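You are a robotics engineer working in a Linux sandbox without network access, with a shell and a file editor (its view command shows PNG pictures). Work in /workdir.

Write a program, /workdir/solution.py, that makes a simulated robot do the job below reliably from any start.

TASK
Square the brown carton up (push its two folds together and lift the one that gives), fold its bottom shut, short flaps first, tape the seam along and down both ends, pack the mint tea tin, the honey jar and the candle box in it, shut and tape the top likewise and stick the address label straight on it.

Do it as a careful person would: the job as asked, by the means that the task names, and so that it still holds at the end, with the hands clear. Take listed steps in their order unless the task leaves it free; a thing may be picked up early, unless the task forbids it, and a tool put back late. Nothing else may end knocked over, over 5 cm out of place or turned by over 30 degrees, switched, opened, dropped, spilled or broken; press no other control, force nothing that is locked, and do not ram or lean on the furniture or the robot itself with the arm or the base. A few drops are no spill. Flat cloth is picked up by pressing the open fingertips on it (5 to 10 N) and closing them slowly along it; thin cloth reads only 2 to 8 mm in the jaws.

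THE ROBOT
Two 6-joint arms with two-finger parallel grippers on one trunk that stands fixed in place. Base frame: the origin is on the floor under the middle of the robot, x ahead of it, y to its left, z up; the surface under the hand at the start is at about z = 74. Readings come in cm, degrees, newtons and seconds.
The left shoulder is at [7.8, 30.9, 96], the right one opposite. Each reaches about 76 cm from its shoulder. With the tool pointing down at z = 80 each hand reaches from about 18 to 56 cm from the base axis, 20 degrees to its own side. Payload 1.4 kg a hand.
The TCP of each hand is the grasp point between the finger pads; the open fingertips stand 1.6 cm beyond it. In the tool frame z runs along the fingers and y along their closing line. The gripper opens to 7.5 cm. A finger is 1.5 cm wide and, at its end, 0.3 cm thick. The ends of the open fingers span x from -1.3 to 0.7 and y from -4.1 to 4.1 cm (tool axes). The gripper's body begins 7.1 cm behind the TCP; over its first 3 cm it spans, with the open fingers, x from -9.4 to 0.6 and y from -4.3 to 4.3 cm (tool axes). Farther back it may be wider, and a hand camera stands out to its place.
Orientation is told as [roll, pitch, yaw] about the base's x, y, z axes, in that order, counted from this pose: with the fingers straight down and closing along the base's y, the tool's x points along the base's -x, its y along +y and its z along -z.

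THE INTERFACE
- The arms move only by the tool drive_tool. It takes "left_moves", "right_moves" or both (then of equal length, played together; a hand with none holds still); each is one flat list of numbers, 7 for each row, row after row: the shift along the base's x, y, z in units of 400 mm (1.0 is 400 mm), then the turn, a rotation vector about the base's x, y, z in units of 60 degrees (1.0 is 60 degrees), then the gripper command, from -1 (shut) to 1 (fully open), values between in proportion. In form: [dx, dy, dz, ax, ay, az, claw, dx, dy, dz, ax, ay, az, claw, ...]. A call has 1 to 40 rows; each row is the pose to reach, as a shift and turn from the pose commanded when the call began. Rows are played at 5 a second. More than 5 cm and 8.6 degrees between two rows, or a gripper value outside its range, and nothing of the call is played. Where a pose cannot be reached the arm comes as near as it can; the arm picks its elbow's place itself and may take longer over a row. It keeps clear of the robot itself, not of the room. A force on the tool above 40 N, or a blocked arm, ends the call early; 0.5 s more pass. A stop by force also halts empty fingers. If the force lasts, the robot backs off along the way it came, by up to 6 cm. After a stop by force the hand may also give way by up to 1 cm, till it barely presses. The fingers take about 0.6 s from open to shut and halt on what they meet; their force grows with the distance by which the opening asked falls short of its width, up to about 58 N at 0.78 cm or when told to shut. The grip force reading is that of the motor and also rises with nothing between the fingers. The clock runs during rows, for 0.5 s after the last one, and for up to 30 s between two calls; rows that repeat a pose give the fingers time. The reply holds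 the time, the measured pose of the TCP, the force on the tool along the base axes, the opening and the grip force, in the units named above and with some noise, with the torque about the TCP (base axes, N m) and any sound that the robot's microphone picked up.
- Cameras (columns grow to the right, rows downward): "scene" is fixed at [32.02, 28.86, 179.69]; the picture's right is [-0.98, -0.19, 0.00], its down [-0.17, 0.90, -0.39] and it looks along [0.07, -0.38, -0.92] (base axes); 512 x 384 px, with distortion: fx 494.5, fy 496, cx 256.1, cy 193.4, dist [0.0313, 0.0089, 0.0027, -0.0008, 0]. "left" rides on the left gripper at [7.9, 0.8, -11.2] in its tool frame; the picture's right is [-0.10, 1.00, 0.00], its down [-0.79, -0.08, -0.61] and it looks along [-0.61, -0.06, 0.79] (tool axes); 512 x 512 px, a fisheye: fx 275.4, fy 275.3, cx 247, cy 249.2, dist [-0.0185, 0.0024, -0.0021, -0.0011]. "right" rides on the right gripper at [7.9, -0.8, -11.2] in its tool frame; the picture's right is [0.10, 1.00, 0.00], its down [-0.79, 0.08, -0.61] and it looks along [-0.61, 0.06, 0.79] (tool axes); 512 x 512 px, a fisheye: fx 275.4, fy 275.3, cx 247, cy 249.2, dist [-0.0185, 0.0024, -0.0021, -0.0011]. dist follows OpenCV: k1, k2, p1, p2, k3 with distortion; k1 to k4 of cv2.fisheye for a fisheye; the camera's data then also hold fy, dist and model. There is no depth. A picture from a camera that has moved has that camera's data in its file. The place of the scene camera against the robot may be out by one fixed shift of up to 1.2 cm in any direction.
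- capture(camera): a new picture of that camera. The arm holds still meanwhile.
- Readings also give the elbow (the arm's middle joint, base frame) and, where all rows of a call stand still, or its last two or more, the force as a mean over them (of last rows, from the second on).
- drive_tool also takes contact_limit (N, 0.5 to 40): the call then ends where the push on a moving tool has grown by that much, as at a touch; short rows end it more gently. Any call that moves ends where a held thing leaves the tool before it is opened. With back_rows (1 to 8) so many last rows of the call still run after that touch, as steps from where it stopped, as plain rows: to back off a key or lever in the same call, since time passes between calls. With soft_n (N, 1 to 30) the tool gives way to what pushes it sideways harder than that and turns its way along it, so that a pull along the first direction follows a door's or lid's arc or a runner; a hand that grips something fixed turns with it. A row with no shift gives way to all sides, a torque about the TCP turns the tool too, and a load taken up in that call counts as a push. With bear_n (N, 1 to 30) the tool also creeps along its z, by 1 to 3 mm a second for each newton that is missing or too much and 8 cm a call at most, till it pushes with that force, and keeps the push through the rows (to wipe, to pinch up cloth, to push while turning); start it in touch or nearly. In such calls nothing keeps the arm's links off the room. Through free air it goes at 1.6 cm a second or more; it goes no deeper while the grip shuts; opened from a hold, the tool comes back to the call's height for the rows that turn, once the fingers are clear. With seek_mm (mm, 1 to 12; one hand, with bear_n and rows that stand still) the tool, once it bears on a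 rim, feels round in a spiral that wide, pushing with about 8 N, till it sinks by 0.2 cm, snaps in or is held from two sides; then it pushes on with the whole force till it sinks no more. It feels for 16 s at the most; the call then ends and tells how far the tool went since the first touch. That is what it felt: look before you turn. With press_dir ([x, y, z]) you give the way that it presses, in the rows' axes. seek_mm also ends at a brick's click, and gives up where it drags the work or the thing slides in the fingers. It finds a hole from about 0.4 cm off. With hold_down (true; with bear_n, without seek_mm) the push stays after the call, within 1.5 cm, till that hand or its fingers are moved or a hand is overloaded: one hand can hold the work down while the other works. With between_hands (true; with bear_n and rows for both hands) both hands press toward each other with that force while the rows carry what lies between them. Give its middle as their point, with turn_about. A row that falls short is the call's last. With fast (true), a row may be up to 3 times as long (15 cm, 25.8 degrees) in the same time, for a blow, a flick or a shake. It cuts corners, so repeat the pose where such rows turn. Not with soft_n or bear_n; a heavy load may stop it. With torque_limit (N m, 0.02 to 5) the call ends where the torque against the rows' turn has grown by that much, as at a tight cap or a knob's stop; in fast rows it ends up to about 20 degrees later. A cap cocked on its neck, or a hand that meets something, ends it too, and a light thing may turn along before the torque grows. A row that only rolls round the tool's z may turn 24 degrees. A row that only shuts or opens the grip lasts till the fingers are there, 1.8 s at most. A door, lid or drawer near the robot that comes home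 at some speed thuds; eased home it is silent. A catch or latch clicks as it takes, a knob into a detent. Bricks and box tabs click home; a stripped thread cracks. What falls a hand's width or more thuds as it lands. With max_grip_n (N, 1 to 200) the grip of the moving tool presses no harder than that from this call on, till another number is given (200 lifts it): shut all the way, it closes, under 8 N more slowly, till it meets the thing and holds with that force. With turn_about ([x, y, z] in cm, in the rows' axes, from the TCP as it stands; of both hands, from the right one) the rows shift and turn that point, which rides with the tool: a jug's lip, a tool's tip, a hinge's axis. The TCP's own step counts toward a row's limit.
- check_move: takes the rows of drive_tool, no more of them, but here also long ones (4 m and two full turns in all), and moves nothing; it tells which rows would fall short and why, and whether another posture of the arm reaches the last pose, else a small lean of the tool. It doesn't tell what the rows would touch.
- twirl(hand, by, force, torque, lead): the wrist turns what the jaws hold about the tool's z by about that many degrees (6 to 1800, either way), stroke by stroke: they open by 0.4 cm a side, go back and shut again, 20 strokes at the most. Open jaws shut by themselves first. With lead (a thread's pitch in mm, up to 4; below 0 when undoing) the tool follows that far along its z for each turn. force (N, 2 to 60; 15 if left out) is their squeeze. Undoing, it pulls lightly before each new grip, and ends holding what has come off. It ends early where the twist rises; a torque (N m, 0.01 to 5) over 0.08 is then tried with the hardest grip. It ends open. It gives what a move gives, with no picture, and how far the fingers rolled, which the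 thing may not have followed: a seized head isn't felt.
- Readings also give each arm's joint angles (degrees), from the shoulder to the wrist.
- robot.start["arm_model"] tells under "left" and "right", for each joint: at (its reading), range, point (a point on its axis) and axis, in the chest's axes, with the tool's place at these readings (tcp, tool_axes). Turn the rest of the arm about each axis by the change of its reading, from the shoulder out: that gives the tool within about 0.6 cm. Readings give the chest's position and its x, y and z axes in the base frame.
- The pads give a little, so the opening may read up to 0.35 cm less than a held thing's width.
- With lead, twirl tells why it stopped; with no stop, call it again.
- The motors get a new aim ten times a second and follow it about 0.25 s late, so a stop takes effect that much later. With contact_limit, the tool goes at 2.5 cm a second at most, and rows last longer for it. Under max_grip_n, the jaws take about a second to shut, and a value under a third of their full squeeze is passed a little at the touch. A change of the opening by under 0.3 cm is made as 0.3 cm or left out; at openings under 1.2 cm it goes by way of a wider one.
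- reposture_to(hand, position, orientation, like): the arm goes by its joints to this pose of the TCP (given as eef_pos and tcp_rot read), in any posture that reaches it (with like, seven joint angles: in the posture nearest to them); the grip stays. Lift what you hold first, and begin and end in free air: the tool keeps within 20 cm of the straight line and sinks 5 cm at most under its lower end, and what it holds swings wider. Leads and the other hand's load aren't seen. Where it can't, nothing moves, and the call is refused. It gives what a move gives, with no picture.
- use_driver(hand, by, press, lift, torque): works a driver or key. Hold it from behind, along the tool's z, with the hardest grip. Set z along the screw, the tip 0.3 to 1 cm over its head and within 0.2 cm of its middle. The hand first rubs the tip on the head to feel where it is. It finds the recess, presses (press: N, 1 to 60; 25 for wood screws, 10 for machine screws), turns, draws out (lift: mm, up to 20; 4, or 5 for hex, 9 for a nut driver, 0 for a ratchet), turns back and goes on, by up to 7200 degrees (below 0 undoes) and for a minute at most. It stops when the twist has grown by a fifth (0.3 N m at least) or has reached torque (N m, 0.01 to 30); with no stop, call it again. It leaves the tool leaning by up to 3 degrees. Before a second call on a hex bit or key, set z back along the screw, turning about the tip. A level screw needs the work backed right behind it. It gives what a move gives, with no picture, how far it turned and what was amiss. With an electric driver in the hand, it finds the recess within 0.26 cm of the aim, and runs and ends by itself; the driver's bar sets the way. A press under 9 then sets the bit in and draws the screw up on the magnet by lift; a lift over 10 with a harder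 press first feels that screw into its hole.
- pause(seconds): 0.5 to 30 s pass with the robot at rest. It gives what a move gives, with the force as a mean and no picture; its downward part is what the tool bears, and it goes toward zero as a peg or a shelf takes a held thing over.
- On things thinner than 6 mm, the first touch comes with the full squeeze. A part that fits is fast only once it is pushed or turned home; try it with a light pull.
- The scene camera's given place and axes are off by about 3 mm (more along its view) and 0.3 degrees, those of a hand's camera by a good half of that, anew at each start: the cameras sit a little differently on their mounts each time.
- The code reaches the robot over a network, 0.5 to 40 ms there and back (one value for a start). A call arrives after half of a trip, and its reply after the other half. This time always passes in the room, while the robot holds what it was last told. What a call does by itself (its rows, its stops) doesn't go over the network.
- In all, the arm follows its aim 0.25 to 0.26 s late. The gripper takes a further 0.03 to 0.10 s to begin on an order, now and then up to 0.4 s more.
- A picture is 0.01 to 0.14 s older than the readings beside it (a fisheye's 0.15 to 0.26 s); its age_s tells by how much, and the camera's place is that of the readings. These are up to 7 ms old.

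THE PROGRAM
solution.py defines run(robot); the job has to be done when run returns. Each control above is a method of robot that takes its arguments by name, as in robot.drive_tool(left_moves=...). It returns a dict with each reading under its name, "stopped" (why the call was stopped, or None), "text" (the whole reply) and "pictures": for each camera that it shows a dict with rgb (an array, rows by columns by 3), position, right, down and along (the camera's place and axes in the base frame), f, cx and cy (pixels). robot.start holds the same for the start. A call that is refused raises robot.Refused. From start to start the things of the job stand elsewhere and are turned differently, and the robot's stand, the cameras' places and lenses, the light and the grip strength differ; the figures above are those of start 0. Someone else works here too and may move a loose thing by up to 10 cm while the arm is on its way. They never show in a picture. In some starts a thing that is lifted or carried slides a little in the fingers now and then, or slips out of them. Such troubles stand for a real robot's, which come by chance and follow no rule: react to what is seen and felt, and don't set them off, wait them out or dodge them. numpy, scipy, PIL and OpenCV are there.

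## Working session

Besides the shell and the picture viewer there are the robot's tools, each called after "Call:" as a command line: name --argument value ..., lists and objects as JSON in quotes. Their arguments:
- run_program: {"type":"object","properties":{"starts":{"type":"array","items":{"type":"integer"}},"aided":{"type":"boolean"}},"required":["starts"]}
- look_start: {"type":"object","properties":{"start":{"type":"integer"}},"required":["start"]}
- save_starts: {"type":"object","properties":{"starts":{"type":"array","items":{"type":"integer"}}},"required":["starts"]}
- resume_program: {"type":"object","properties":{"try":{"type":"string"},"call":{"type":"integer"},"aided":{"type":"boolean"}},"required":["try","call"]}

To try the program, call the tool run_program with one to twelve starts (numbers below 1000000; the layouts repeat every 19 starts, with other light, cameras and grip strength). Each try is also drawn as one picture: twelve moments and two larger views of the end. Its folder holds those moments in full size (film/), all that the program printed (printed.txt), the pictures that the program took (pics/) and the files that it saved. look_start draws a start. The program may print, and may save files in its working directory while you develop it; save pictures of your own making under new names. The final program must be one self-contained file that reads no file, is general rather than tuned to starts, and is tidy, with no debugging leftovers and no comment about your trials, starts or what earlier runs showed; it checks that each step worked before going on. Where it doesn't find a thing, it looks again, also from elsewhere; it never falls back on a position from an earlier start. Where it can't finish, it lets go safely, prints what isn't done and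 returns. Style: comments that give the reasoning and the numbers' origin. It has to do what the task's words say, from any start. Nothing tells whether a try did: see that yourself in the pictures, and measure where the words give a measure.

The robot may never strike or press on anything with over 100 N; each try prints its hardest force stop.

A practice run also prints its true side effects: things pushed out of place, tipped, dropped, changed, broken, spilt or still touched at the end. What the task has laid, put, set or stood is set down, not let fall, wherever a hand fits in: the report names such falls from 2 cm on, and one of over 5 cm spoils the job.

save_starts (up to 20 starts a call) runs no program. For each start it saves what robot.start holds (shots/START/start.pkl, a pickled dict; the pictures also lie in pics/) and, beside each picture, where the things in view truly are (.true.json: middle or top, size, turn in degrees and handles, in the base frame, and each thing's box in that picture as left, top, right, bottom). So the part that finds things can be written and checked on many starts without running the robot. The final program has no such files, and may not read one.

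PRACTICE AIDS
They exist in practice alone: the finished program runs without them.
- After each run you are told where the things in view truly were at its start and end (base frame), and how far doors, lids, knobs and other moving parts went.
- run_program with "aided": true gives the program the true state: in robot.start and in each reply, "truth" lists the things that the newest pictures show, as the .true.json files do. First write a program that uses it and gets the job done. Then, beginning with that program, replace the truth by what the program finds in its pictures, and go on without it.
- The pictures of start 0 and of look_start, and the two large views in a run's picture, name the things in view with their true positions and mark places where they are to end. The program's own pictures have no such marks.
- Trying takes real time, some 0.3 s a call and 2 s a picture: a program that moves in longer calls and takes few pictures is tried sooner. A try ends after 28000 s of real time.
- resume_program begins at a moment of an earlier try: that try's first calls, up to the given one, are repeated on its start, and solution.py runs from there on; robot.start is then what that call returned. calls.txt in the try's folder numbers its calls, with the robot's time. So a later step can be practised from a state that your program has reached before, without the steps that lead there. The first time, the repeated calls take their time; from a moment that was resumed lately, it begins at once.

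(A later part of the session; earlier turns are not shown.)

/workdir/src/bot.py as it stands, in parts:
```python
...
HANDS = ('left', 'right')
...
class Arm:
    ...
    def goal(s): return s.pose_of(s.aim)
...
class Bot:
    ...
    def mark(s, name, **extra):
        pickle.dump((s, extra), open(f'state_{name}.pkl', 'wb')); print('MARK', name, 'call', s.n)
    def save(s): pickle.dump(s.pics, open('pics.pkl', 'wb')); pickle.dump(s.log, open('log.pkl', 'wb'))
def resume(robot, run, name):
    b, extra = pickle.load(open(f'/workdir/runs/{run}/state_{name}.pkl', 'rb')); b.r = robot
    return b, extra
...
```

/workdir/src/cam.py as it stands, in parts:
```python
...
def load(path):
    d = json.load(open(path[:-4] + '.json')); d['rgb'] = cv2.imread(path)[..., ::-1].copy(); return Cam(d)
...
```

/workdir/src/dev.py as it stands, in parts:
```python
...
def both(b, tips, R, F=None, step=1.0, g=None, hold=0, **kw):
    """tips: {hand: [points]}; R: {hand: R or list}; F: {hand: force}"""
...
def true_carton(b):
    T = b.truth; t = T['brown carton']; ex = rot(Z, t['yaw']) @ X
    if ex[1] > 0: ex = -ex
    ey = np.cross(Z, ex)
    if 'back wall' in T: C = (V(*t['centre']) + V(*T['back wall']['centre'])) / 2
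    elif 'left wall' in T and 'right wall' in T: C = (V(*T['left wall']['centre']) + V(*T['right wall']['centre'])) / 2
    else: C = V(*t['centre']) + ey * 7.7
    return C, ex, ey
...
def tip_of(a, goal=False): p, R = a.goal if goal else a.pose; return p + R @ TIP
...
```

View /workdir/v/a.png

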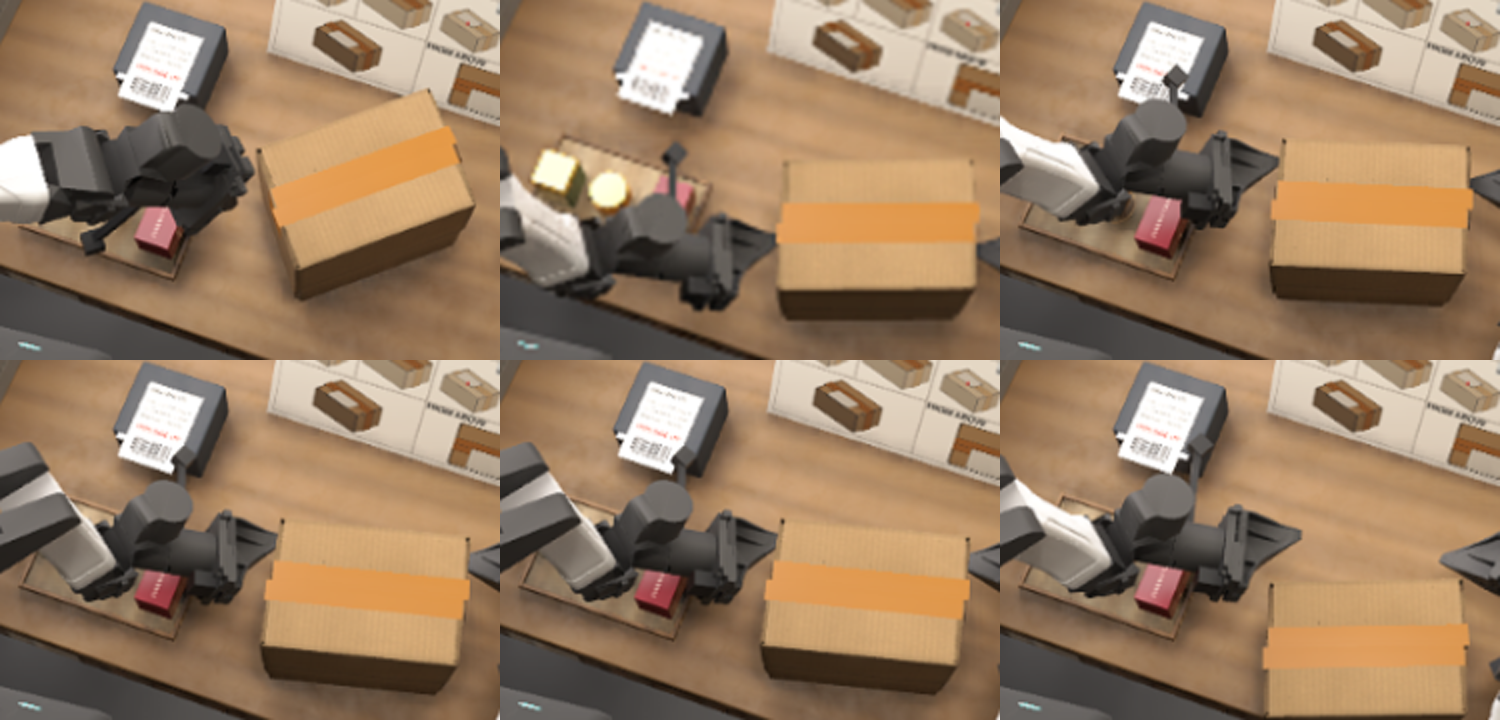

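```bash
cd /workdir && cat > src/exp.py <<'EOF'
from dev import *
def run(robot):
    b, e = resume(robot, '052_start18', 'clamp')
    try:
        C, ex, ey = true_carton(b); R = {h: b.arm[h].goal[1] for h in HANDS}; P = {h: tip_of(b.arm[h], True) for h in HANDS}
        go = lambda F, up=0, out=0, step=0.7, hold=0, v=0: both(b, {h: [P[h] + Z * up - ex * SIDE[h] * out + ey * v] for h in HANDS}, R, {h: ex * SIDE[h] * F for h in HANDS}, step=step, hold=hold)
        for F in (11, 6, 3):
            print('F', F); go(0, 0, 1); go(0, 0, 0, 0.3); go(F / 2); go(F); go(F, 4); go(F, 4, hold=10); go(F, 4, hold=10); go(F, 0)
    finally: b.save()
EOF
python3 dry.py
```

```text
F 11
F 6
F 3
DRY OK
```

Call:
resume_program --try "052_start18" --call 178 --aided true

```text
start 18: the program ran to its end; ended at 437 s after 24 calls; force stops 0; side effects: parcel right is still touched; parcel left is still touched; picture: runs/053_start18/film.png
truly, at the start (base frame, cm): brown carton middle [40.7, -8.1, 74.2], turned -85.0 degrees; mint tea tin middle [31.5, 24.4, 78.0], turned -90.0 degrees; brown carton inside top [36.5, -8.5, 81.8], turned -85.0 degrees; honey jar middle [31.5, 17.0, 77.8], turned -90.0 degrees; candle box middle [31.5, 9.6, 77.1], turned 0.0 degrees; address label middle [49.4, 17.0, 81.5], turned -90.0 degrees; brown carton front bottom flap middle [32.1, -8.8, 74.2], turned to 0.0 degrees (shut 90.0, open 0.0); brown carton left bottom flap middle [32.2, -5.3, 74.8], turned to 0.0 degrees (shut 90.0, open 0.0); brown carton left wall middle [40.4, -4.6, 74.8], turned to 2.0 degrees (shut 90.0, open 0.0); brown carton back bottom flap middle [33.3, -23.8, 75.1], turned to 0.0 degrees (shut 90.0, open 0.0); brown carton back wall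 middle [41.9, -23.1, 75.1], turned to 178.0 degrees (shut 90.0, open 0.0); brown carton left top flap middle [48.7, -4.0, 74.8], turned to 0.0 degrees (shut 90.0, open 0.0); brown carton front top flap middle [49.3, -7.4, 74.2], turned to 0.0 degrees (shut 90.0, open 0.0); brown carton back top flap middle [50.5, -22.4, 75.1], turned to 0.0 degrees (shut 90.0, open 0.0); gift tray middle [31.5, 17.0, 74.7], turned -90.0 degrees; leaflet middle [69.0, -15.0, 87.3], turned -90.0 degrees
truly, at the end (base frame, cm): brown carton middle [33.3, -18.1, 86.4], turned -53.0 degrees; mint tea tin middle [31.5, 24.4, 78.0], turned -90.0 degrees; brown carton inside top [39.4, -13.4, 90.6], turned -53.0 degrees; honey jar middle [31.5, 17.0, 77.8], turned -90.0 degrees; candle box middle [31.5, 9.6, 77.1], turned 0.0 degrees; address label middle [49.4, 17.0, 81.5], turned -90.0 degrees; brown carton right wall middle [46.4, -22.6, 86.4], turned to 87.4 degrees (shut 90.0, open 0.0); brown carton left wall middle [32.9, -4.8, 86.4], turned to 87.4 degrees (shut 90.0, open 0.0); brown carton left top flap middle [32.9, -4.8, 78.2], turned to 1.3 degrees (shut 90.0, open 0.0); brown carton right top flap middle [46.4, -22.6, 78.2], turned to -0.0 degrees (shut 90.0, open 0.0); brown carton right bottom flap middle [44.2, -19.5, 90.5], turned to 94.2 degrees (shut 90.0, open 0.0); brown carton left bottom flap middle [35.0, -7.9, 90.3], turned to 98.6 degrees (shut 90.0, open 0.0); brown carton front bottom flap middle [36.4, -15.8, 91.2], turned to 90.3 degrees (shut 90.0, open 0.0); brown carton back wall middle [45.9, -9.3, 86.4], turned to 92.6 degrees (shut 90.0, open 0.0); brown carton back bottom flap middle [42.9, -11.6, 91.2], turned to 90.4 degrees (shut 90.0, open 0.0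); brown carton front top flap middle [33.4, -18.0, 77.8], turned to 1.1 degrees (shut 90.0, open 0.0)
truly, parts that move: brown carton front bottom flap turns from 90 (shut) to 0 (open) degrees: 0 at the start, 0 to 90.4 on the way, 90.3 at the end; brown carton left bottom flap turns from 90 (shut) to 0 (open) degrees: 0 at the start, 0 to 99 on the way, 98.6 at the end; brown carton left wall turns from 90 (shut) to 0 (open) degrees: 2 at the start, 2 to 87.5 on the way, 87.4 at the end; brown carton back bottom flap turns from 90 (shut) to 0 (open) degrees: 0 at the start, 0 to 90.4 on the way, 90.4 at the end; brown carton back wall turns from 90 (shut) to 0 (open) degrees: 178 at the start, 92.5 to 178 on the way, 92.6 at the end; brown carton left top flap turns from 90 (shut) to 0 (open) degrees: 0 at the start, 0 to 1.3 on the way, 1.3 at the end; brown carton front top flap turns from 90 (shut) to 0 (open) degrees: 0 at the start, 0 to 1.6 on the way, 1.1 at the end; brown carton back top flap turns from 90 (shut) to 0 (open) degrees: 0 at the start, -0.5 to 1.4 on the way, 1.3 at the end
wall 61
```

```bash
cd /workdir && cat > short.sh <<'EOF'
#!/bin/bash
# one line for each call of the newest run
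R=$(ls -d /workdir/runs/* | tail -1); python3 - $R <<'PY'
import sys,re
out=[]
for l in open(sys.argv[1]+'/out.txt'):
    l=l.rstrip(); m=re.match(r'\[(\d+)\]',l)
    l=re.sub(r' r -?\d+ -?\d+ -?\d+ F',' F',l); l=re.sub(r'(lb|rb|fb|Bb)=9\d ','',l)
    if out and (l.startswith('     ') or (m and out[-1].startswith(m.group(0)))): out[-1]+=' | '+l[len(m.group(0)) if m else 0:].strip()
    else: out.append(l)
import os
print('\n'.join(l[:220] for l in out[-int(os.environ.get('N',50)):]))
PY
EOF
chmod +x short.sh; ./short.sh
```

```text
F 11
[179]  l 31.7 -2.8 84.7 e -0.0 0.1 -0.4 F 2 -2 -4 | r 48.4 -25.2 84.6 e -0.1 -0.1 -0.1 F -5 4 1 | th=88 [33.8, -17.9, 86.4] -53.0 90
[180]  l 32.3 -3.6 84.7 e -0.3 0.7 -0.8 F -3 4 2 | r 47.7 -24.4 84.6 e 0.3 -0.5 -0.3 F 7 -7 -1 | th=88 [33.7, -17.8, 86.4] -53.0 90
[181]  l 32.3 -3.6 84.7 e -0.1 0.7 -0.9 F -6 7 3 | r 47.7 -24.4 84.6 e 0.2 -0.4 -0.4 F 7 -8 -2 | th=88 [33.7, -17.8, 86.4] -53.0 90
[182]  l 32.3 -3.6 84.7 e -0.1 0.6 -0.9 F -9 12 2 | r 47.7 -24.4 84.6 e 0.1 -0.2 -0.4 F 11 -12 -2 | th=88 [33.6, -17.7, 86.4] -53.0 90
[183]  l 32.3 -3.6 88.7 e 0.1 0.5 -0.5 F -8 9 -5 | r 47.7 -24.4 88.6 e 0.3 -0.2 -0.4 F 6 -8 -2 | th=88 [35.4, -16.6, 92.0] -54.0 116
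[184]  l 32.3 -3.6 88.7 e -0.0 0.5 -0.7 F -6 10 -6 | r 47.7 -24.4 88.6 e 0.1 -0.2 -0.2 F 5 -9 -4 | th=88 [35.2, -16.5, 92.1] -54.0 116
[185]  l 32.3 -3.6 88.7 e -0.0 0.5 -0.7 F -7 10 -5 | r 47.7 -24.4 88.6 e 0.1 -0.2 -0.2 F 6 -9 -4 | th=88 [35.2, -16.5, 92.1] -54.0 116
[186]  l 32.3 -3.6 84.7 e -0.0 0.8 -1.0 F -6 9 4 | r 47.7 -24.4 84.6 e 0.1 -0.1 -0.0 F 7 -10 2 | th=88 [33.3, -17.7, 86.7] -53.0 90
F 6
[187]  l 31.7 -2.8 84.7 e 0.1 0.1 -0.4 F 2 -2 -5 | r 48.4 -25.2 84.6 e 0.0 -0.0 -0.1 F -5 3 1 | th=87 [33.4, -17.9, 86.4] -54.0 90
[188]  l 32.3 -3.6 84.7 e -0.2 0.7 -0.9 F -3 5 3 | r 47.7 -24.4 84.6 e 0.4 -0.5 -0.2 F 6 -6 -3 | th=88 [33.4, -18.0, 86.4] -53.0 90
[189]  l 32.3 -3.6 84.7 e -0.2 0.6 -0.9 F -4 6 4 | r 47.7 -24.4 84.6 e 0.3 -0.4 -0.3 F 6 -5 -2 | th=88 [33.4, -18.0, 86.4] -53.0 90
[190]  l 32.3 -3.6 84.7 e -0.2 0.6 -0.9 F -6 9 3 | r 47.7 -24.4 84.6 e 0.3 -0.3 -0.2 F 7 -7 -2 | th=88 [33.4, -18.0, 86.4] -53.0 90
[191]  l 32.3 -3.6 88.7 e 0.1 0.5 -0.5 F -5 6 -5 | r 47.7 -24.4 88.6 e 0.4 -0.4 -0.2 F 4 -7 -2 | th=88 [33.5, -18.1, 86.4] -53.0 90
[192]  l 32.3 -3.6 88.7 e 0.1 0.5 -0.6 F -3 6 -5 | r 47.7 -24.4 88.6 e 0.4 -0.3 -0.1 F 4 -5 -2 | th=88 [33.5, -18.1, 86.4] -53.0 90
[193]  l 32.3 -3.6 88.7 e 0.1 0.5 -0.6 F -4 6 -4 | r 47.7 -24.4 88.6 e 0.4 -0.3 -0.1 F 4 -5 -2 | th=87 [33.5, -18.1, 86.4] -53.0 90
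[194]  l 32.3 -3.6 84.7 e -0.1 0.8 -1.0 F -5 5 3 | r 47.7 -24.4 84.6 e 0.1 -0.3 -0.0 F 4 -6 2 | th=87 [33.2, -17.9, 86.4] -54.0 90
F 3
[195]  l 31.7 -2.8 84.7 e 0.1 0.2 -0.3 F 2 -2 -3 | r 48.4 -25.2 84.6 e 0.0 -0.0 0.0 F -6 3 2 | th=87 [33.3, -18.0, 86.4] -54.0 90
[196]  l 32.3 -3.6 84.7 e -0.3 0.7 -0.8 F -3 4 3 | r 47.7 -24.4 84.6 e 0.4 -0.5 -0.2 F 7 -4 -2 | th=87 [33.3, -18.0, 86.4] -54.0 90
[197]  l 32.3 -3.6 84.7 e -0.2 0.7 -0.9 F -3 4 2 | r 47.7 -24.4 84.6 e 0.3 -0.4 -0.3 F 4 -3 -2 | th=87 [33.3, -18.0, 86.4] -54.0 90
[198]  l 32.3 -3.6 84.7 e -0.2 0.6 -0.9 F -4 6 2 | r 47.7 -24.4 84.6 e 0.2 -0.4 -0.3 F 7 -7 -3 | th=87 [33.3, -18.0, 86.4] -54.0 90
[199]  l 32.3 -3.6 88.7 e -0.1 0.4 -0.7 F -3 4 -4 | r 47.7 -24.4 88.6 e 0.5 -0.4 -0.1 F 2 -4 -2 | th=87 [33.4, -18.2, 86.4] -53.0 90
[200]  l 32.3 -3.6 88.7 e -0.1 0.5 -0.8 F -3 5 -4 | r 47.7 -24.4 88.6 e 0.4 -0.4 -0.1 F 3 -4 -2 | th=87 [33.4, -18.2, 86.4] -53.0 90
[201]  l 32.3 -3.6 88.7 e -0.1 0.5 -0.8 F -3 4 -5 | r 47.7 -24.4 88.6 e 0.4 -0.4 -0.1 F 3 -4 -2 | th=87 [33.4, -18.2, 86.4] -53.0 90
[202]  l 32.3 -3.6 84.7 e -0.2 0.7 -0.9 F -3 4 5 | r 47.7 -24.4 84.6 e 0.3 -0.3 -0.2 F 2 -4 2 | th=87 [33.3, -18.1, 86.4] -53.0 90
```

```bash
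cd /workdir && python3 - <<'EOF'
import pickle, sys, glob; sys.path.insert(0,'src')
from dev import *
off = dict(right=V(0.13, -1.08, 0.48, 10.61, -2.74, -1.46), left=V(0.09, -0.03, 1.58, 1.1, 1.2, -3.2))
for run, yaws in (('048', (-51, -53, -76, -77)), ('050', (-50, -82, -84)), ('051', (-57, -79, -78)), ('052', (-52, -70, -73))):
    L = pickle.load(open(f'runs/{run}_start18/log.pkl','rb'))[2:]; k = dict([('048', 2), ('050', 3), ('051', 3), ('052', 4)])[run]
    for h in HANDS:
        Q = [x[1] for x in L if x[0] == h][k:]
        print(run, h, [(fk(h, q + off[h])[1].T @ rot(Z, y) @ X * SIDE[h]).round(2).tolist() for q, y in zip(Q, yaws)])
EOF
```

```text
048 left [[0.18, 0.54, 0.82], [0.16, 0.36, 0.92], [-0.17, 0.16, 0.97], [-0.15, 0.22, 0.96]]
048 right [[0.36, -0.6, 0.71], [0.1, -0.66, 0.74], [-0.1, -0.38, 0.92], [-0.12, -0.37, 0.92]]
050 left [[0.01, -0.54, 0.84], [0.18, -0.31, 0.94], [0.11, -0.34, 0.93]]
050 right [[0.5, 0.54, 0.67], [0.06, 0.23, 0.97], [-0.12, 0.33, 0.94]]
051 left [[0.21, 0.44, 0.87], [0.13, 0.37, 0.92], [0.16, 0.36, 0.92]]
051 right [[0.45, 0.44, 0.78], [0.14, 0.3, 0.94], [0.15, 0.28, 0.95]]
052 left [[-0.09, 0.45, 0.89], [-0.06, 0.44, 0.9], [-0.11, 0.41, 0.9]]
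052 right [[0.54, 0.46, 0.71], [0.56, 0.44, 0.71], [0.52, 0.44, 0.73]]
```

```bash
cd /workdir && cat > src/exp.py <<'EOF'
from dev import *
def run(robot):
    b, e = resume(robot, '052_start18', 'clamp')
    try:
        R0 = {h: b.arm[h].goal[1] for h in HANDS}; ex0 = true_carton(b)[1]
        def go(F, up=0, out=0, step=0.7, g=0): both(b, {h: [C - ex * SIDE[h] * (11.9 + out) + Z * (up + w) + ey * v] for h in HANDS}, R, {h: ex * SIDE[h] * F for h in HANDS}, step=step, g=g)
        C, ex, ey = true_carton(b); R = R0; v, w = 0, -2.3
        for v1, w1, g in ((-3.5, -2.3, 0), (0, -3.2, 0), (-3.5, 2, 0), (0, -2.3, 0.5), (0, -2.3, 0)):
            print('TEST', v1, w1, g); go(0, 0, 2); go(0, 0, 2, g=2); C, ex, ey = true_carton(b); v, w = v1, w1
            go(0, 0, 2, g=g); go(0, 0, 0, 0.3, g=g); go(6, g=g); go(6, 3, g=g); go(6, 0, g=g)
    finally: b.save()
EOF
python3 dry.py
```

```text
TEST -3.5 -2.3 0
TEST 0 -3.2 0
TEST -3.5 2 0
Traceback (most recent call last):
  File "/workdir/src/exp.py", line 6, in go
    def go(F, up=0, out=0, step=0.7, g=0): both(b, {h: [C - ex * SIDE[h] * (11.9 + out) + Z * (up + w) + ey * v] for h in HANDS}, R, {h: ex * SIDE[h] * F for h in HANDS}, step=step, g=g)
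  File "/workdir/src/dev.py", line 27, in both
    rows[h] += b.rows(h, interp(prev[h], v[h], n=n), g, f); prev[h] = v[h]
  File "/workdir/src/bot.py", line 106, in rows
    if m < 0: raise Unreachable(f'{h} cannot reach {p} {to_rpy(R)} q={q}')
bot.Unreachable: right cannot reach [ 45.47 -28.01  88.95] [ 66.74 -13.16   4.16] q=[-17.22  50.17  76.66  76.1   30.01 -48.91]
```

Call:
resume_program --try "052_start18" --call 178 --aided true

```text
start 18: the program ran to its end; ended at 403 s after 3 calls; force stops 0; side effects: none; picture: runs/054_start18/film.png
truly, at the start (base frame, cm): brown carton middle [40.7, -8.1, 74.2], turned -85.0 degrees; mint tea tin middle [31.5, 24.4, 78.0], turned -90.0 degrees; brown carton inside top [36.5, -8.5, 81.8], turned -85.0 degrees; honey jar middle [31.5, 17.0, 77.8], turned -90.0 degrees; candle box middle [31.5, 9.6, 77.1], turned 0.0 degrees; address label middle [49.4, 17.0, 81.5], turned -90.0 degrees; brown carton front bottom flap middle [32.1, -8.8, 74.2], turned to 0.0 degrees (shut 90.0, open 0.0); brown carton left bottom flap middle [32.2, -5.3, 74.8], turned to 0.0 degrees (shut 90.0, open 0.0); brown carton left wall middle [40.4, -4.6, 74.8], turned to 2.0 degrees (shut 90.0, open 0.0); brown carton back bottom flap middle [33.3, -23.8, 75.1], turned to 0.0 degrees (shut 90.0, open 0.0); brown carton back wall middle [41.9, -23.1, 75.1], turned to 178.0 degrees (shut 90.0, open 0.0); brown carton left top flap middle [48.7, -4.0, 74.8], turned to 0.0 degrees (shut 90.0, open 0.0); brown carton front top flap middle [49.3, -7.4, 74.2], turned to 0.0 degrees (shut 90.0, open 0.0); brown carton back top flap middle [50.5, -22.4, 75.1], turned to 0.0 degrees (shut 90.0, open 0.0); gift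 tray middle [31.5, 17.0, 74.7], turned -90.0 degrees; leaflet middle [69.0, -15.0, 87.3], turned -90.0 degrees
truly, at the end (base frame, cm): brown carton middle [33.7, -17.8, 86.4], turned -53.0 degrees; mint tea tin middle [31.5, 24.4, 78.0], turned -90.0 degrees; brown carton inside top [39.8, -13.1, 90.6], turned -53.0 degrees; honey jar middle [31.5, 17.0, 77.8], turned -90.0 degrees; candle box middle [31.5, 9.6, 77.1], turned 0.0 degrees; address label middle [49.4, 17.0, 81.5], turned -90.0 degrees; brown carton left wall middle [33.3, -4.5, 86.4], turned to 87.5 degrees (shut 90.0, open 0.0); brown carton right wall middle [46.8, -22.3, 86.4], turned to 87.5 degrees (shut 90.0, open 0.0); brown carton left top flap middle [33.3, -4.5, 78.2], turned to 1.3 degrees (shut 90.0, open 0.0); brown carton right top flap middle [46.8, -22.3, 78.2], turned to -0.0 degrees (shut 90.0, open 0.0); brown carton left bottom flap middle [35.4, -7.6, 90.2], turned to 98.9 degrees (shut 90.0, open 0.0); brown carton right bottom flap middle [44.6, -19.2, 90.5], turned to 94.9 degrees (shut 90.0, open 0.0); brown carton front top flap middle [33.8, -17.7, 77.8], turned to 1.3 degrees (shut 90.0, open 0.0); brown carton front bottom flap middle [36.8, -15.5, 91.2], turned to 90.4 degrees (shut 90.0, open 0.0); brown carton back bottom flap middle [43.3, -11.3, 91.2], turned to 90.4 degrees (shut 90.0, open 0.0); brown carton back wall middle [46.3, -9.0, 86.4], turned to 92.5 degrees (shut 90.0, open 0.0)
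truly, parts that move: brown carton front bottom flap turns from 90 (shut) to 0 (open) degrees: 0 at the start, 0 to 90.4 on the way, 90.4 at the end; brown carton left bottom flap turns from 90 (shut) to 0 (open) degrees: 0 at the start, 0 to 99 on the way, 98.9 at the end; brown carton left wall turns from 90 (shut) to 0 (open) degrees: 2 at the start, 2 to 87.5 on the way, 87.5 at the end; brown carton back bottom flap turns from 90 (shut) to 0 (open) degrees: 0 at the start, 0 to 90.4 on the way, 90.4 at the end; brown carton back wall turns from 90 (shut) to 0 (open) degrees: 178 at the start, 92.5 to 178 on the way, 92.5 at the end; brown carton left top flap turns from 90 (shut) to 0 (open) degrees: 0 at the start, 0 to 1.3 on the way, 1.3 at the end; brown carton front top flap turns from 90 (shut) to 0 (open) degrees: 0 at the start, 0 to 1.3 on the way, 1.3 at the end; brown carton back top flap turns from 90 (shut) to 0 (open) degrees: 0 at the start, 0 to 0 on the way, 0 at the end
EXC
wall 5
```

```bash
cd /workdir && ./short.sh | awk '/TEST/{n=0;print;next}{n++} n>=5'
```

```text
TEST -3.5 -2.3 0
Traceback (most recent call last):
  File "solution.py", line 6, in run
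    try: exp.run(robot) | ~~~~~~~^^^^^^^
  File "/workdir/src/exp.py", line 10, in run
    go(0, 0, 2, g=g); go(0, 0, 0, 0.3, g=g); go(6, g=g); go(6, 3, g=g); go(6, 0, g=g)
    ~~^^^^^^^^^^^^^^
  File "/workdir/src/exp.py", line 6, in go
    def go(F, up=0, out=0, step=0.7, g=0): both(b, {h: [C - ex * SIDE[h] * (11.9 + out) + Z * (up + w) + ey * v] for h in HANDS}, R, {h: ex * SIDE[h] * F for h in HANDS}, step=step, g=g) | ~~~~^^^^^^^^^^^^^^^^^^^^^^^^^^^
  File "/workdir/src/dev.py", line 28, in both
    b.play({h: v + v[-1:] * hold for h, v in rows.items()}, **kw); b.angles()
    ~~~~~~^^^^^^^^^^^^^^^^^^^^^^^^^^^^^^^^^^^^^^^^^^^^^^^^^^^^^^^
  File "/workdir/src/bot.py", line 101, in play
    raise Stopped(s.last['stopped'] or 'out of reach')
bot.Stopped: out of reach
```

```bash
cd /workdir && cat > src/exp.py <<'EOF'
from dev import *
def run(robot):
    b, e = resume(robot, '052_start18', 'clamp')
    try:
        C, ex, ey = true_carton(b); R = {h: b.arm[h].goal[1] for h in HANDS}; v, w = 0, -2.3
        def go(F, up=0, out=0, step=0.7, g=0): both(b, {h: [C - ex * SIDE[h] * (11.9 + out) + Z * (up + w) + ey * v] for h in HANDS}, R, {h: ex * SIDE[h] * F for h in HANDS}, step=step, g=g)
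        D = rot(Z, -20); C, ex, ey = V(39, -15, 86.4), D @ ex, D @ ey; R = {h: D @ R[h] for h in HANDS}; go(8); b.mark('c2')
        for v1, w1, g in ((-4, -2.3, 0), (0, -3.2, 0), (-4, 1, 0), (0, -2.3, 0.5), (0, -2.3, 0)):
            print('TEST', v1, w1, g); go(0, 0, 1.3); go(0, 0, 1.3, g=1.5); C, ex, ey = true_carton(b); v, w = v1, w1
            go(0, 0, 1.3, g=g); go(0, 0, 0, 0.3, g=g); go(6, g=g); go(6, 2.5, g=g); go(6, 0, g=g)
    finally: b.save()
EOF
python3 dry.py
```

```text
MARK c2 call 179
TEST -4 -2.3 0
TEST 0 -3.2 0
TEST -4 1 0
TEST 0 -2.3 0.5
TEST 0 -2.3 0
DRY OK
```

Call:
resume_program --try "052_start18" --call 178 --aided true

```text
start 18: the program ran to its end; ended at 444 s after 36 calls; force stops 0; side effects: parcel right is still touched; parcel left is still touched; picture: runs/055_start18/film.png
truly, at the start (base frame, cm): brown carton middle [40.7, -8.1, 74.2], turned -85.0 degrees; mint tea tin middle [31.5, 24.4, 78.0], turned -90.0 degrees; brown carton inside top [36.5, -8.5, 81.8], turned -85.0 degrees; honey jar middle [31.5, 17.0, 77.8], turned -90.0 degrees; candle box middle [31.5, 9.6, 77.1], turned 0.0 degrees; address label middle [49.4, 17.0, 81.5], turned -90.0 degrees; brown carton front bottom flap middle [32.1, -8.8, 74.2], turned to 0.0 degrees (shut 90.0, open 0.0); brown carton left bottom flap middle [32.2, -5.3, 74.8], turned to 0.0 degrees (shut 90.0, open 0.0); brown carton left wall middle [40.4, -4.6, 74.8], turned to 2.0 degrees (shut 90.0, open 0.0); brown carton back bottom flap middle [33.3, -23.8, 75.1], turned to 0.0 degrees (shut 90.0, open 0.0); brown carton back wall middle [41.9, -23.1, 75.1], turned to 178.0 degrees (shut 90.0, open 0.0); brown carton left top flap middle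 [48.7, -4.0, 74.8], turned to 0.0 degrees (shut 90.0, open 0.0); brown carton front top flap middle [49.3, -7.4, 74.2], turned to 0.0 degrees (shut 90.0, open 0.0); brown carton back top flap middle [50.5, -22.4, 75.1], turned to 0.0 degrees (shut 90.0, open 0.0); gift tray middle [31.5, 17.0, 74.7], turned -90.0 degrees; leaflet middle [69.0, -15.0, 87.3], turned -90.0 degrees
truly, at the end (base frame, cm): brown carton middle [31.7, -14.8, 86.4], turned -77.0 degrees; mint tea tin middle [31.5, 24.4, 78.0], turned -90.0 degrees; brown carton inside top [39.2, -13.0, 90.6], turned -77.0 degrees; candle box middle [31.5, 9.6, 77.1], turned 0.0 degrees; address label middle [49.4, 17.0, 81.5], turned -90.0 degrees; brown carton left wall middle [36.7, -2.4, 86.4], turned to 87.5 degrees (shut 90.0, open 0.0); brown carton right wall middle [41.8, -24.2, 86.4], turned to 87.4 degrees (shut 90.0, open 0.0); brown carton right top flap middle [41.8, -24.2, 78.2], turned to -0.0 degrees (shut 90.0, open 0.0); brown carton left top flap middle [36.7, -2.5, 78.2], turned to 1.3 degrees (shut 90.0, open 0.0); brown carton left bottom flap middle [37.4, -6.2, 90.3], turned to 98.6 degrees (shut 90.0, open 0.0); brown carton right bottom flap middle [41.1, -20.5, 90.5], turned to 94.6 degrees (shut 90.0, open 0.0); brown carton front bottom flap middle [35.4, -13.9, 91.2], turned to 90.4 degrees (shut 90.0, open 0.0); brown carton back bottom flap middle [43.1, -12.8, 91.2], turned to 90.4 degrees (shut 90.0, open 0.0); brown carton back wall middle [46.8, -11.9, 86.4], turned to 92.6 degrees (shut 90.0, open 0.0); brown carton front top flap middle [31.8, -14.8, 77.8], turned to 1.2 degrees (shut 90.0, open 0.0); brown carton back top flap middle [46.8, -11.9, 77.8], turned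 to -0.2 degrees (shut 90.0, open 0.0)
truly, parts that move: brown carton front bottom flap turns from 90 (shut) to 0 (open) degrees: 0 at the start, 0 to 90.4 on the way, 90.4 at the end; brown carton left bottom flap turns from 90 (shut) to 0 (open) degrees: 0 at the start, 0 to 99 on the way, 98.6 at the end; brown carton left wall turns from 90 (shut) to 0 (open) degrees: 2 at the start, 2 to 87.5 on the way, 87.5 at the end; brown carton back bottom flap turns from 90 (shut) to 0 (open) degrees: 0 at the start, 0 to 90.4 on the way, 90.4 at the end; brown carton back wall turns from 90 (shut) to 0 (open) degrees: 178 at the start, 92.5 to 178 on the way, 92.6 at the end; brown carton left top flap turns from 90 (shut) to 0 (open) degrees: 0 at the start, 0 to 1.3 on the way, 1.3 at the end; brown carton front top flap turns from 90 (shut) to 0 (open) degrees: 0 at the start, 0 to 1.3 on the way, 1.2 at the end; brown carton back top flap turns from 90 (shut) to 0 (open) degrees: 0 at the start, -0.5 to 0 on the way, -0.2 at the end
wall 58
```

```bash
cd /workdir && ./short.sh | awk '/TEST/{n=0;print;next}{n++} n>=5'
```

```text
TEST -4 -2.3 0
[184]  l 32.8 -2.4 84.7 e 0.1 -0.2 0.3 F -3 7 2 | r 38.3 -28.2 84.6 e -0.4 0.3 0.0 F 2 -8 -2 | th=88 [32.3, -15.9, 86.4] -75.0 90
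[185]  l 32.8 -2.4 87.2 e 0.3 -0.3 0.9 F -1 5 -4 | r 38.3 -28.2 87.1 e -0.2 0.2 0.0 F 0 -5 -3 | th=88 [32.2, -16.2, 86.4] -74.0 90
[186]  l 32.8 -2.4 84.7 e 0.0 -0.2 0.1 F 0 5 4 | r 38.3 -28.2 84.6 e -0.4 0.3 0.1 F 0 -4 2 | th=88 [32.2, -16.0, 86.4] -75.0 90
TEST 0 -3.2 0
[191]  l 36.4 -1.3 83.8 e 0.1 -0.3 0.2 F -3 7 3 | r 41.9 -27.1 83.7 e -0.4 0.2 -0.1 F 4 -7 -3 | th=88 [32.1, -15.7, 86.4] -75.0 90
[192]  l 36.4 -1.3 86.3 e 0.3 -0.4 0.8 F -1 4 -4 | r 41.9 -27.1 86.2 e -0.2 0.2 -0.0 F 0 -4 -3 | th=88 [32.3, -15.7, 86.4] -76.0 90
[193]  l 36.4 -1.3 83.8 e 0.1 -0.3 0.4 F -1 6 3 | r 41.9 -27.1 83.7 e -0.4 0.3 -0.0 F -0 -6 2 | th=88 [32.2, -15.6, 86.4] -76.0 90
TEST -4 1 0
[198]  l 32.8 -2.0 88.0 e -0.1 -0.3 0.1 F -2 6 -0 | r 37.9 -27.9 87.9 e -0.3 0.3 0.1 F 2 -8 -2 | th=88 [32.2, -15.5, 86.4] -76.0 90
[199]  l 32.8 -2.0 90.5 e 0.1 -0.4 0.6 F -2 5 -4 | r 37.9 -27.9 90.4 e -0.1 0.2 0.1 F 2 -5 -3 | th=88 [32.1, -15.8, 86.4] -75.0 90
[200]  l 32.8 -2.0 88.0 e -0.0 -0.3 0.2 F -1 5 4 | r 37.9 -27.9 87.9 e -0.3 0.3 0.1 F 2 -5 1 | th=88 [32.0, -15.6, 86.4] -75.0 90
TEST 0 -2.3 0.5
[205]  l 36.3 -1.0 84.7 e 0.0 -0.2 0.0 F -3 10 4 | r 41.8 -26.7 84.6 e -0.2 0.1 -0.2 F 3 -8 -2 | th=88 [31.9, -15.4, 86.4] -75.0 90
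[206]  l 36.3 -1.0 87.2 e 0.2 -0.2 0.2 F -2 5 -5 | r 41.8 -26.7 87.1 e -0.2 0.1 -0.1 F -0 -5 -3 | th=88 [32.3, -15.5, 89.5] -76.0 99
[207]  l 36.3 -1.0 84.7 e 0.1 -0.1 0.3 F -1 5 2 | r 41.8 -26.7 84.6 e -0.2 0.2 -0.0 F 0 -5 3 | th=88 [31.8, -15.2, 86.4] -76.0 90
TEST 0 -2.3 0
[212]  l 36.3 -0.6 84.7 e 0.1 -0.3 0.2 F -3 6 2 | r 41.4 -26.4 84.6 e -0.3 0.3 -0.0 F 3 -8 -2 | th=88 [31.7, -14.9, 86.4] -76.0 90
[213]  l 36.3 -0.6 87.2 e 0.3 -0.4 0.7 F -2 4 -4 | r 41.4 -26.4 87.1 e -0.2 0.2 0.1 F 0 -4 -3 | th=88 [31.8, -14.9, 86.4] -77.0 90
[214]  l 36.3 -0.6 84.7 e 0.0 -0.3 0.3 F 0 6 4 | r 41.4 -26.4 84.6 e -0.4 0.3 0.1 F 0 -5 2 | th=88 [31.7, -14.8, 86.4] -77.0 90
```

```bash
cd /workdir && cat > src/exp.py <<'EOF'
from dev import *
def run(robot):
    b, e = resume(robot, '048_start18', 'clamp')
    for a in b.arm.values(): a.margin = lambda q: 20
    try:
        C, ex, ey = true_carton(b); R = {h: b.arm[h].goal[1] for h in HANDS}; v, w = -5, -2.3
        def go(F, up=0, out=0, step=0.7, g=0): both(b, {h: [C - ex * SIDE[h] * (11.4 + out) + Z * (up + w) + ey * v] for h in HANDS}, R, {h: ex * SIDE[h] * F for h in HANDS}, step=step, g=g)
        for v1, w1, F in ((-5, -2.3, 6), (-5, -2.3, 2), (0, -2.3, 6), (0, -2.3, 12), (0, -2.3, 18), (3, -2.3, 6)):
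            print('TEST', v1, w1, F); go(0, 0, 1.8); C, ex, ey = true_carton(b); v, w = v1, w1
            go(0, 0, 1.8); go(0, 0, 0, 0.3); go(F); go(F, 2.5); go(F, 0)
    finally: b.save()
EOF
python3 dry.py
```

```text
TEST -5 -2.3 6
TEST -5 -2.3 2
TEST 0 -2.3 6
TEST 0 -2.3 12
TEST 0 -2.3 18
TEST 3 -2.3 6
DRY OK
```

Call:
resume_program --try "048_start18" --call 176 --aided true

```text
start 18: the program ran to its end; ended at 441 s after 36 calls; force stops 0; side effects: parcel right is still touched; parcel left is still touched; picture: runs/056_start18/film.png
truly, at the start (base frame, cm): brown carton middle [40.7, -8.1, 74.2], turned -85.0 degrees; mint tea tin middle [31.5, 24.4, 78.0], turned -90.0 degrees; brown carton inside top [36.5, -8.5, 81.8], turned -85.0 degrees; honey jar middle [31.5, 17.0, 77.8], turned -90.0 degrees; candle box middle [31.5, 9.6, 77.1], turned 0.0 degrees; address label middle [49.4, 17.0, 81.5], turned -90.0 degrees; brown carton front bottom flap middle [32.1, -8.8, 74.2], turned to 0.0 degrees (shut 90.0, open 0.0); brown carton left bottom flap middle [32.2, -5.3, 74.8], turned to 0.0 degrees (shut 90.0, open 0.0); brown carton left wall middle [40.4, -4.6, 74.8], turned to 2.0 degrees (shut 90.0, open 0.0); brown carton back bottom flap middle [33.3, -23.8, 75.1], turned to 0.0 degrees (shut 90.0, open 0.0); brown carton back wall middle [41.9, -23.1, 75.1], turned to 178.0 degrees (shut 90.0, open 0.0); brown carton left top flap middle [48.7, -4.0, 74.8], turned to 0.0 degrees (shut 90.0, open 0.0); brown carton front top flap middle [49.3, -7.4, 74.2], turned to 0.0 degrees (shut 90.0, open 0.0); brown carton back top flap middle [50.5, -22.4, 75.1], turned to 0.0 degrees (shut 90.0, open 0.0); gift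 tray middle [31.5, 17.0, 74.7], turned -90.0 degrees; leaflet middle [69.0, -15.0, 87.3], turned -90.0 degrees
truly, at the end (base frame, cm): brown carton middle [30.6, -14.4, 86.6], turned -65.0 degrees; mint tea tin middle [31.5, 24.4, 78.0], turned -90.0 degrees; brown carton inside top [37.5, -11.1, 90.8], turned -65.0 degrees; honey jar middle [31.5, 17.0, 77.8], turned -90.0 degrees; candle box middle [31.5, 9.6, 77.1], turned 0.0 degrees; address label middle [49.4, 17.0, 81.5], turned -90.0 degrees; brown carton right wall middle [42.5, -21.6, 86.9], turned to 87.4 degrees (shut 90.0, open 0.0); brown carton left wall middle [33.0, -1.3, 86.4], turned to 87.4 degrees (shut 90.0, open 0.0); brown carton left top flap middle [33.1, -1.6, 78.1], turned to 1.3 degrees (shut 90.0, open 0.0); brown carton right top flap middle [42.5, -21.7, 78.7], turned to -0.0 degrees (shut 90.0, open 0.0); brown carton right bottom flap middle [40.9, -18.0, 90.9], turned to 94.6 degrees (shut 90.0, open 0.0); brown carton left bottom flap middle [34.4, -4.7, 90.3], turned to 98.7 degrees (shut 90.0, open 0.0); brown carton back wall middle [44.8, -8.5, 86.6], turned to 92.6 degrees (shut 90.0, open 0.0); brown carton back top flap middle [44.8, -8.7, 78.0], turned to 1.0 degrees (shut 90.0, open 0.0); brown carton back bottom flap middle [41.3, -10.0, 91.4], turned to 90.4 degrees (shut 90.0, open 0.0); brown carton front bottom flap middle [34.0, -12.7, 91.4], turned to 90.3 degrees (shut 90.0, open 0.0)
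truly, parts that move: brown carton front bottom flap turns from 90 (shut) to 0 (open) degrees: 0 at the start, 0 to 90.4 on the way, 90.3 at the end; brown carton left bottom flap turns from 90 (shut) to 0 (open) degrees: 0 at the start, 0 to 99 on the way, 98.7 at the end; brown carton left wall turns from 90 (shut) to 0 (open) degrees: 2 at the start, 2 to 87.5 on the way, 87.4 at the end; brown carton back bottom flap turns from 90 (shut) to 0 (open) degrees: 0 at the start, 0 to 90.4 on the way, 90.4 at the end; brown carton back wall turns from 90 (shut) to 0 (open) degrees: 178 at the start, 92.5 to 178 on the way, 92.6 at the end; brown carton left top flap turns from 90 (shut) to 0 (open) degrees: 0 at the start, 0 to 1.3 on the way, 1.3 at the end; brown carton front top flap turns from 90 (shut) to 0 (open) degrees: 0 at the start, 0 to 1.6 on the way, 0.8 at the end; brown carton back top flap turns from 90 (shut) to 0 (open) degrees: 0 at the start, -0.5 to 1 on the way, 1 at the end
wall 68
```

```bash
cd /workdir && ./short.sh | awk '/TEST/{n=0;print;next}{n++} n==4||n==5'
```

```text
TEST -5 -2.3 6
[180]  l 29.0 -6.3 84.5 e -0.4 0.8 -1.3 F -7 8 1 | r 43.6 -26.8 85.2 e 0.3 -0.4 -0.1 F 7 -9 -2 | th=88 [33.6, -17.8, 86.4] -52.0 90
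[181]  l 29.0 -6.3 87.0 e -0.3 0.7 -1.4 F -4 6 -5 | r 43.6 -26.8 87.7 e 0.4 -0.4 0.1 F 3 -6 -2 | th=88 [34.5, -17.0, 89.5] -54.0 102
TEST -5 -2.3 2
[186]  l 29.4 -5.5 84.5 e -0.4 0.7 -1.2 F -4 5 2 | r 43.0 -26.7 85.2 e 0.5 -0.5 -0.2 F 5 -5 -2 | th=88 [33.5, -17.3, 86.4] -55.0 90
[187]  l 29.4 -5.5 87.0 e -0.3 0.6 -1.1 F -3 4 -4 | r 43.0 -26.7 87.7 e 0.6 -0.5 -0.0 F 2 -5 -3 | th=88 [33.5, -17.4, 86.4] -55.0 90
TEST 0 -2.3 6
[192]  l 33.4 -2.4 84.5 e -0.3 0.7 -1.0 F -4 9 4 | r 46.5 -24.1 85.2 e 0.3 -0.4 -0.2 F 3 -7 -1 | th=88 [32.4, -16.7, 86.4] -59.0 90
[193]  l 33.4 -2.4 87.0 e -0.0 0.6 -0.7 F -4 7 -4 | r 46.5 -24.1 87.7 e 0.4 -0.4 -0.1 F 3 -7 -2 | th=88 [32.4, -16.8, 86.5] -59.0 90
TEST 0 -2.3 12
[198]  l 33.2 -1.8 84.5 e -0.2 0.6 -0.9 F -8 15 3 | r 44.9 -24.3 85.2 e 0.1 -0.2 -0.0 F 8 -12 -3 | th=88 [31.5, -16.0, 86.6] -62.0 90
[199]  l 33.2 -1.8 87.0 e 0.1 0.5 -0.7 F -6 11 -5 | r 44.9 -24.3 87.7 e 0.3 -0.2 -0.0 F 5 -11 -2 | th=88 [31.6, -16.3, 86.6] -62.0 90
TEST 0 -2.3 18
[204]  l 33.1 -1.3 84.5 e -0.2 0.4 -0.6 F -9 19 1 | r 44.1 -24.2 85.2 e 0.0 -0.2 -0.1 F 9 -16 -2 | th=88 [31.3, -15.5, 86.7] -63.0 90
[205]  l 33.1 -1.3 87.0 e -0.0 0.5 -1.0 F -7 17 -8 | r 44.1 -24.2 87.7 e 0.0 0.0 0.5 F 5 -15 -1 | th=88 [32.5, -14.5, 91.4] -63.0 110
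TEST 3 -2.3 6
[210]  l 35.9 1.0 84.5 e -0.3 0.4 -0.8 F -7 9 3 | r 46.2 -22.3 85.2 e 0.2 -0.3 -0.2 F 6 -8 -3 | th=87 [30.7, -14.6, 86.4] -65.0 90
[211]  l 35.9 1.0 87.0 e -0.2 0.3 -0.7 F -3 8 -4 | r 46.2 -22.3 87.7 e 0.4 -0.4 -0.1 F 4 -7 -3 | th=87 [30.7, -14.7, 86.4] -65.0 90
```

```bash
cd /workdir && cat > src/exp.py <<'EOF'
from dev import *
def run(robot):
    b, e = resume(robot, '055_start18', 'c2')
    for a in b.arm.values(): a.margin = lambda q: 20
    try:
        C, ex, ey = true_carton(b); R = {h: b.arm[h].goal[1] for h in HANDS}; v, w = 0, -2.3
        def go(F, up=0, out=0, step=0.7, g=0): both(b, {h: [C - ex * SIDE[h] * (11.6 + out) + Z * (up + w) + ey * v] for h in HANDS}, R, {h: ex * SIDE[h] * F for h in HANDS}, step=step, g=g)
        for v1, F in ((6, 9), (3, 9), (0, 9), (-3, 9), (-6, 9)):
            go(0, 0, 1.8); C, ex, ey = true_carton(b); v, w = v1, -3.5; C[2] = 86.4
            go(0, 0, 1.8); go(0, 0, 0, 0.3); go(F); out = []
            for up in (1, 2, 3, 4, 5):
                go(F, up); T = b.truth; out.append([T[k]['centre'][2] if k in T else 0 for k in ('left wall', 'right wall')] + [T['brown carton']['tilt'] if 'brown carton' in T else 0])
                if min(out[-1][:2]) > 88.5: break
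            print('TEST', v1, F, out); go(F, 0)
    finally: b.save()
EOF
python3 dry.py | tail -1
```

```text
(no output)
```

Call:
resume_program --try "055_start18" --call 179 --aided true

```text
start 18: the program ran to its end; ended at 464 s after 50 calls; force stops 0; side effects: parcel right is still touched; parcel left is still touched; picture: runs/057_start18/film.png
truly, at the start (base frame, cm): brown carton middle [40.7, -8.1, 74.2], turned -85.0 degrees; mint tea tin middle [31.5, 24.4, 78.0], turned -90.0 degrees; brown carton inside top [36.5, -8.5, 81.8], turned -85.0 degrees; honey jar middle [31.5, 17.0, 77.8], turned -90.0 degrees; candle box middle [31.5, 9.6, 77.1], turned 0.0 degrees; address label middle [49.4, 17.0, 81.5], turned -90.0 degrees; brown carton front bottom flap middle [32.1, -8.8, 74.2], turned to 0.0 degrees (shut 90.0, open 0.0); brown carton left bottom flap middle [32.2, -5.3, 74.8], turned to 0.0 degrees (shut 90.0, open 0.0); brown carton left wall middle [40.4, -4.6, 74.8], turned to 2.0 degrees (shut 90.0, open 0.0); brown carton back bottom flap middle [33.3, -23.8, 75.1], turned to 0.0 degrees (shut 90.0, open 0.0); brown carton back wall middle [41.9, -23.1, 75.1], turned to 178.0 degrees (shut 90.0, open 0.0); brown carton left top flap middle [48.7, -4.0, 74.8], turned to 0.0 degrees (shut 90.0, open 0.0); brown carton front top flap middle [49.3, -7.4, 74.2], turned to 0.0 degrees (shut 90.0, open 0.0); brown carton back top flap middle [50.5, -22.4, 75.1], turned to 0.0 degrees (shut 90.0, open 0.0); gift tray middle [31.5, 17.0, 74.7], turned -90.0 degrees; leaflet middle [69.0, -15.0, 87.3], turned -90.0 degrees
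truly, at the end (base frame, cm): brown carton middle [32.6, -13.3, 86.4], turned -82.0 degrees; mint tea tin middle [31.5, 24.4, 78.0], turned -90.0 degrees; brown carton inside top [40.2, -12.2, 90.6], turned -82.0 degrees; honey jar middle [31.5, 17.0, 77.8], turned -90.0 degrees; candle box middle [31.5, 9.6, 77.1], turned 0.0 degrees; address label middle [49.4, 17.0, 81.5], turned -90.0 degrees; brown carton left wall middle [38.6, -1.5, 86.4], turned to 87.4 degrees (shut 90.0, open 0.0); brown carton left top flap middle [38.6, -1.6, 78.2], turned to 1.3 degrees (shut 90.0, open 0.0); brown carton right wall middle [41.9, -23.6, 86.4], turned to 87.4 degrees (shut 90.0, open 0.0); brown carton right top flap middle [41.8, -23.6, 78.2], turned to -0.0 degrees (shut 90.0, open 0.0); brown carton left bottom flap middle [39.0, -5.2, 90.2], turned to 98.8 degrees (shut 90.0, open 0.0); brown carton right bottom flap middle [41.5, -19.8, 90.5], turned to 94.7 degrees (shut 90.0, open 0.0); brown carton front top flap middle [32.7, -13.3, 77.8], turned to 1.1 degrees (shut 90.0, open 0.0); brown carton front bottom flap middle [36.4, -12.8, 91.2], turned to 90.3 degrees (shut 90.0, open 0.0); brown carton back bottom flap middle [44.1, -12.3, 91.2], turned to 90.3 degrees (shut 90.0, open 0.0); brown carton back wall middle [47.9, -11.8, 86.4], turned to 92.6 degrees (shut 90.0, open 0.0)
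truly, parts that move: brown carton front bottom flap turns from 90 (shut) to 0 (open) degrees: 0 at the start, 0 to 90.4 on the way, 90.3 at the end; brown carton left bottom flap turns from 90 (shut) to 0 (open) degrees: 0 at the start, 0 to 99 on the way, 98.8 at the end; brown carton left wall turns from 90 (shut) to 0 (open) degrees: 2 at the start, 2 to 87.5 on the way, 87.4 at the end; brown carton back bottom flap turns from 90 (shut) to 0 (open) degrees: 0 at the start, 0 to 90.4 on the way, 90.3 at the end; brown carton back wall turns from 90 (shut) to 0 (open) degrees: 178 at the start, 92.5 to 178 on the way, 92.6 at the end; brown carton left top flap turns from 90 (shut) to 0 (open) degrees: 0 at the start, 0 to 1.3 on the way, 1.3 at the end; brown carton front top flap turns from 90 (shut) to 0 (open) degrees: 0 at the start, 0 to 1.3 on the way, 1.1 at the end; brown carton back top flap turns from 90 (shut) to 0 (open) degrees: 0 at the start, -0.5 to 0 on the way, -0.5 at the end
wall 74
```

```bash
cd /workdir && N=100 ./short.sh | grep -B1 -A1 -E "TEST|!!"
```

```text
[188]  l 42.5 -0.1 88.5 e 0.4 -0.2 0.3 F -2 8 -4 | r 47.8 -25.3 88.4 e -0.2 0.1 -0.1 F 2 -7 -2 | th=88 [32.6, -14.7, 86.5] -78.0 90
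TEST 6 9 [[86.4, 86.4, 90], [86.4, 86.4, 90], [86.5, 86.4, 90], [86.5, 86.4, 90], [86.5, 86.4, 90]]
[189]  l 42.5 -0.1 83.5 e 0.3 -0.1 0.0 F -1 9 3 | r 47.8 -25.3 83.4 e -0.3 0.1 -0.3 F 2 -9 3 | th=88 [32.6, -14.6, 86.4] -78.0 90
--
[198]  l 40.6 0.1 88.5 e 0.4 -0.3 0.4 F -1 8 -3 | r 44.7 -25.4 88.4 e -0.2 0.1 -0.1 F 1 -8 -2 | th=88 [32.8, -13.9, 86.5] -80.0 90
TEST 3 9 [[86.4, 86.4, 90], [86.4, 86.4, 90], [86.4, 86.4, 90], [86.5, 86.4, 90], [86.5, 86.4, 90]]
[199]  l 40.6 0.1 83.5 e 0.3 -0.1 0.1 F -1 9 3 | r 44.7 -25.4 83.4 e -0.3 0.1 -0.3 F 1 -9 2 | th=87 [32.9, -13.8, 86.4] -81.0 90
--
[208]  l 38.5 0.1 88.5 e 0.3 -0.3 0.6 F -2 8 -4 | r 41.5 -25.6 88.4 e -0.3 0.1 -0.1 F 0 -8 -3 | th=87 [33.0, -13.4, 86.5] -82.0 90
TEST 0 9 [[86.4, 86.4, 90], [86.4, 86.4, 90], [86.4, 86.4, 90], [86.4, 86.4, 90], [86.5, 86.4, 90]]
[209]  l 38.5 0.1 83.5 e 0.0 -0.2 -0.0 F -1 9 3 | r 41.5 -25.6 83.4 e -0.3 0.2 -0.1 F -0 -9 2 | th=87 [33.0, -13.2, 86.4] -83.0 90
--
[218]  l 36.1 0.0 88.5 e 0.1 -0.4 0.4 F -1 8 -5 | r 38.3 -25.8 88.4 e -0.1 0.1 -0.0 F 1 -7 -3 | th=87 [32.9, -13.4, 86.5] -82.0 90
TEST -3 9 [[86.4, 86.4, 90], [86.4, 86.4, 90], [86.4, 86.4, 90], [86.4, 86.4, 90], [86.5, 86.4, 90]]
[219]  l 36.1 0.0 83.5 e -0.2 -0.2 -0.3 F -1 10 2 | r 38.3 -25.8 83.4 e -0.3 0.2 0.0 F -0 -9 2 | th=87 [32.8, -13.2, 86.4] -82.0 90
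--
[228]  l 32.8 -0.4 88.5 e 0.2 -0.2 0.4 F -1 8 -4 | r 35.4 -26.2 88.4 e -0.2 0.1 0.0 F 1 -8 -3 | th=87 [32.7, -13.5, 86.4] -81.0 90
TEST -6 9 [[86.4, 86.4, 90], [86.4, 86.4, 90], [86.4, 86.4, 90], [86.4, 86.4, 90], [86.4, 86.4, 90]]
[229]  l 32.8 -0.4 83.5 e -0.1 -0.1 -0.2 F -0 10 3 | r 35.4 -26.2 83.4 e -0.4 0.2 0.0 F -1 -8 3 | th=87 [32.6, -13.3, 86.4] -82.0 90
```

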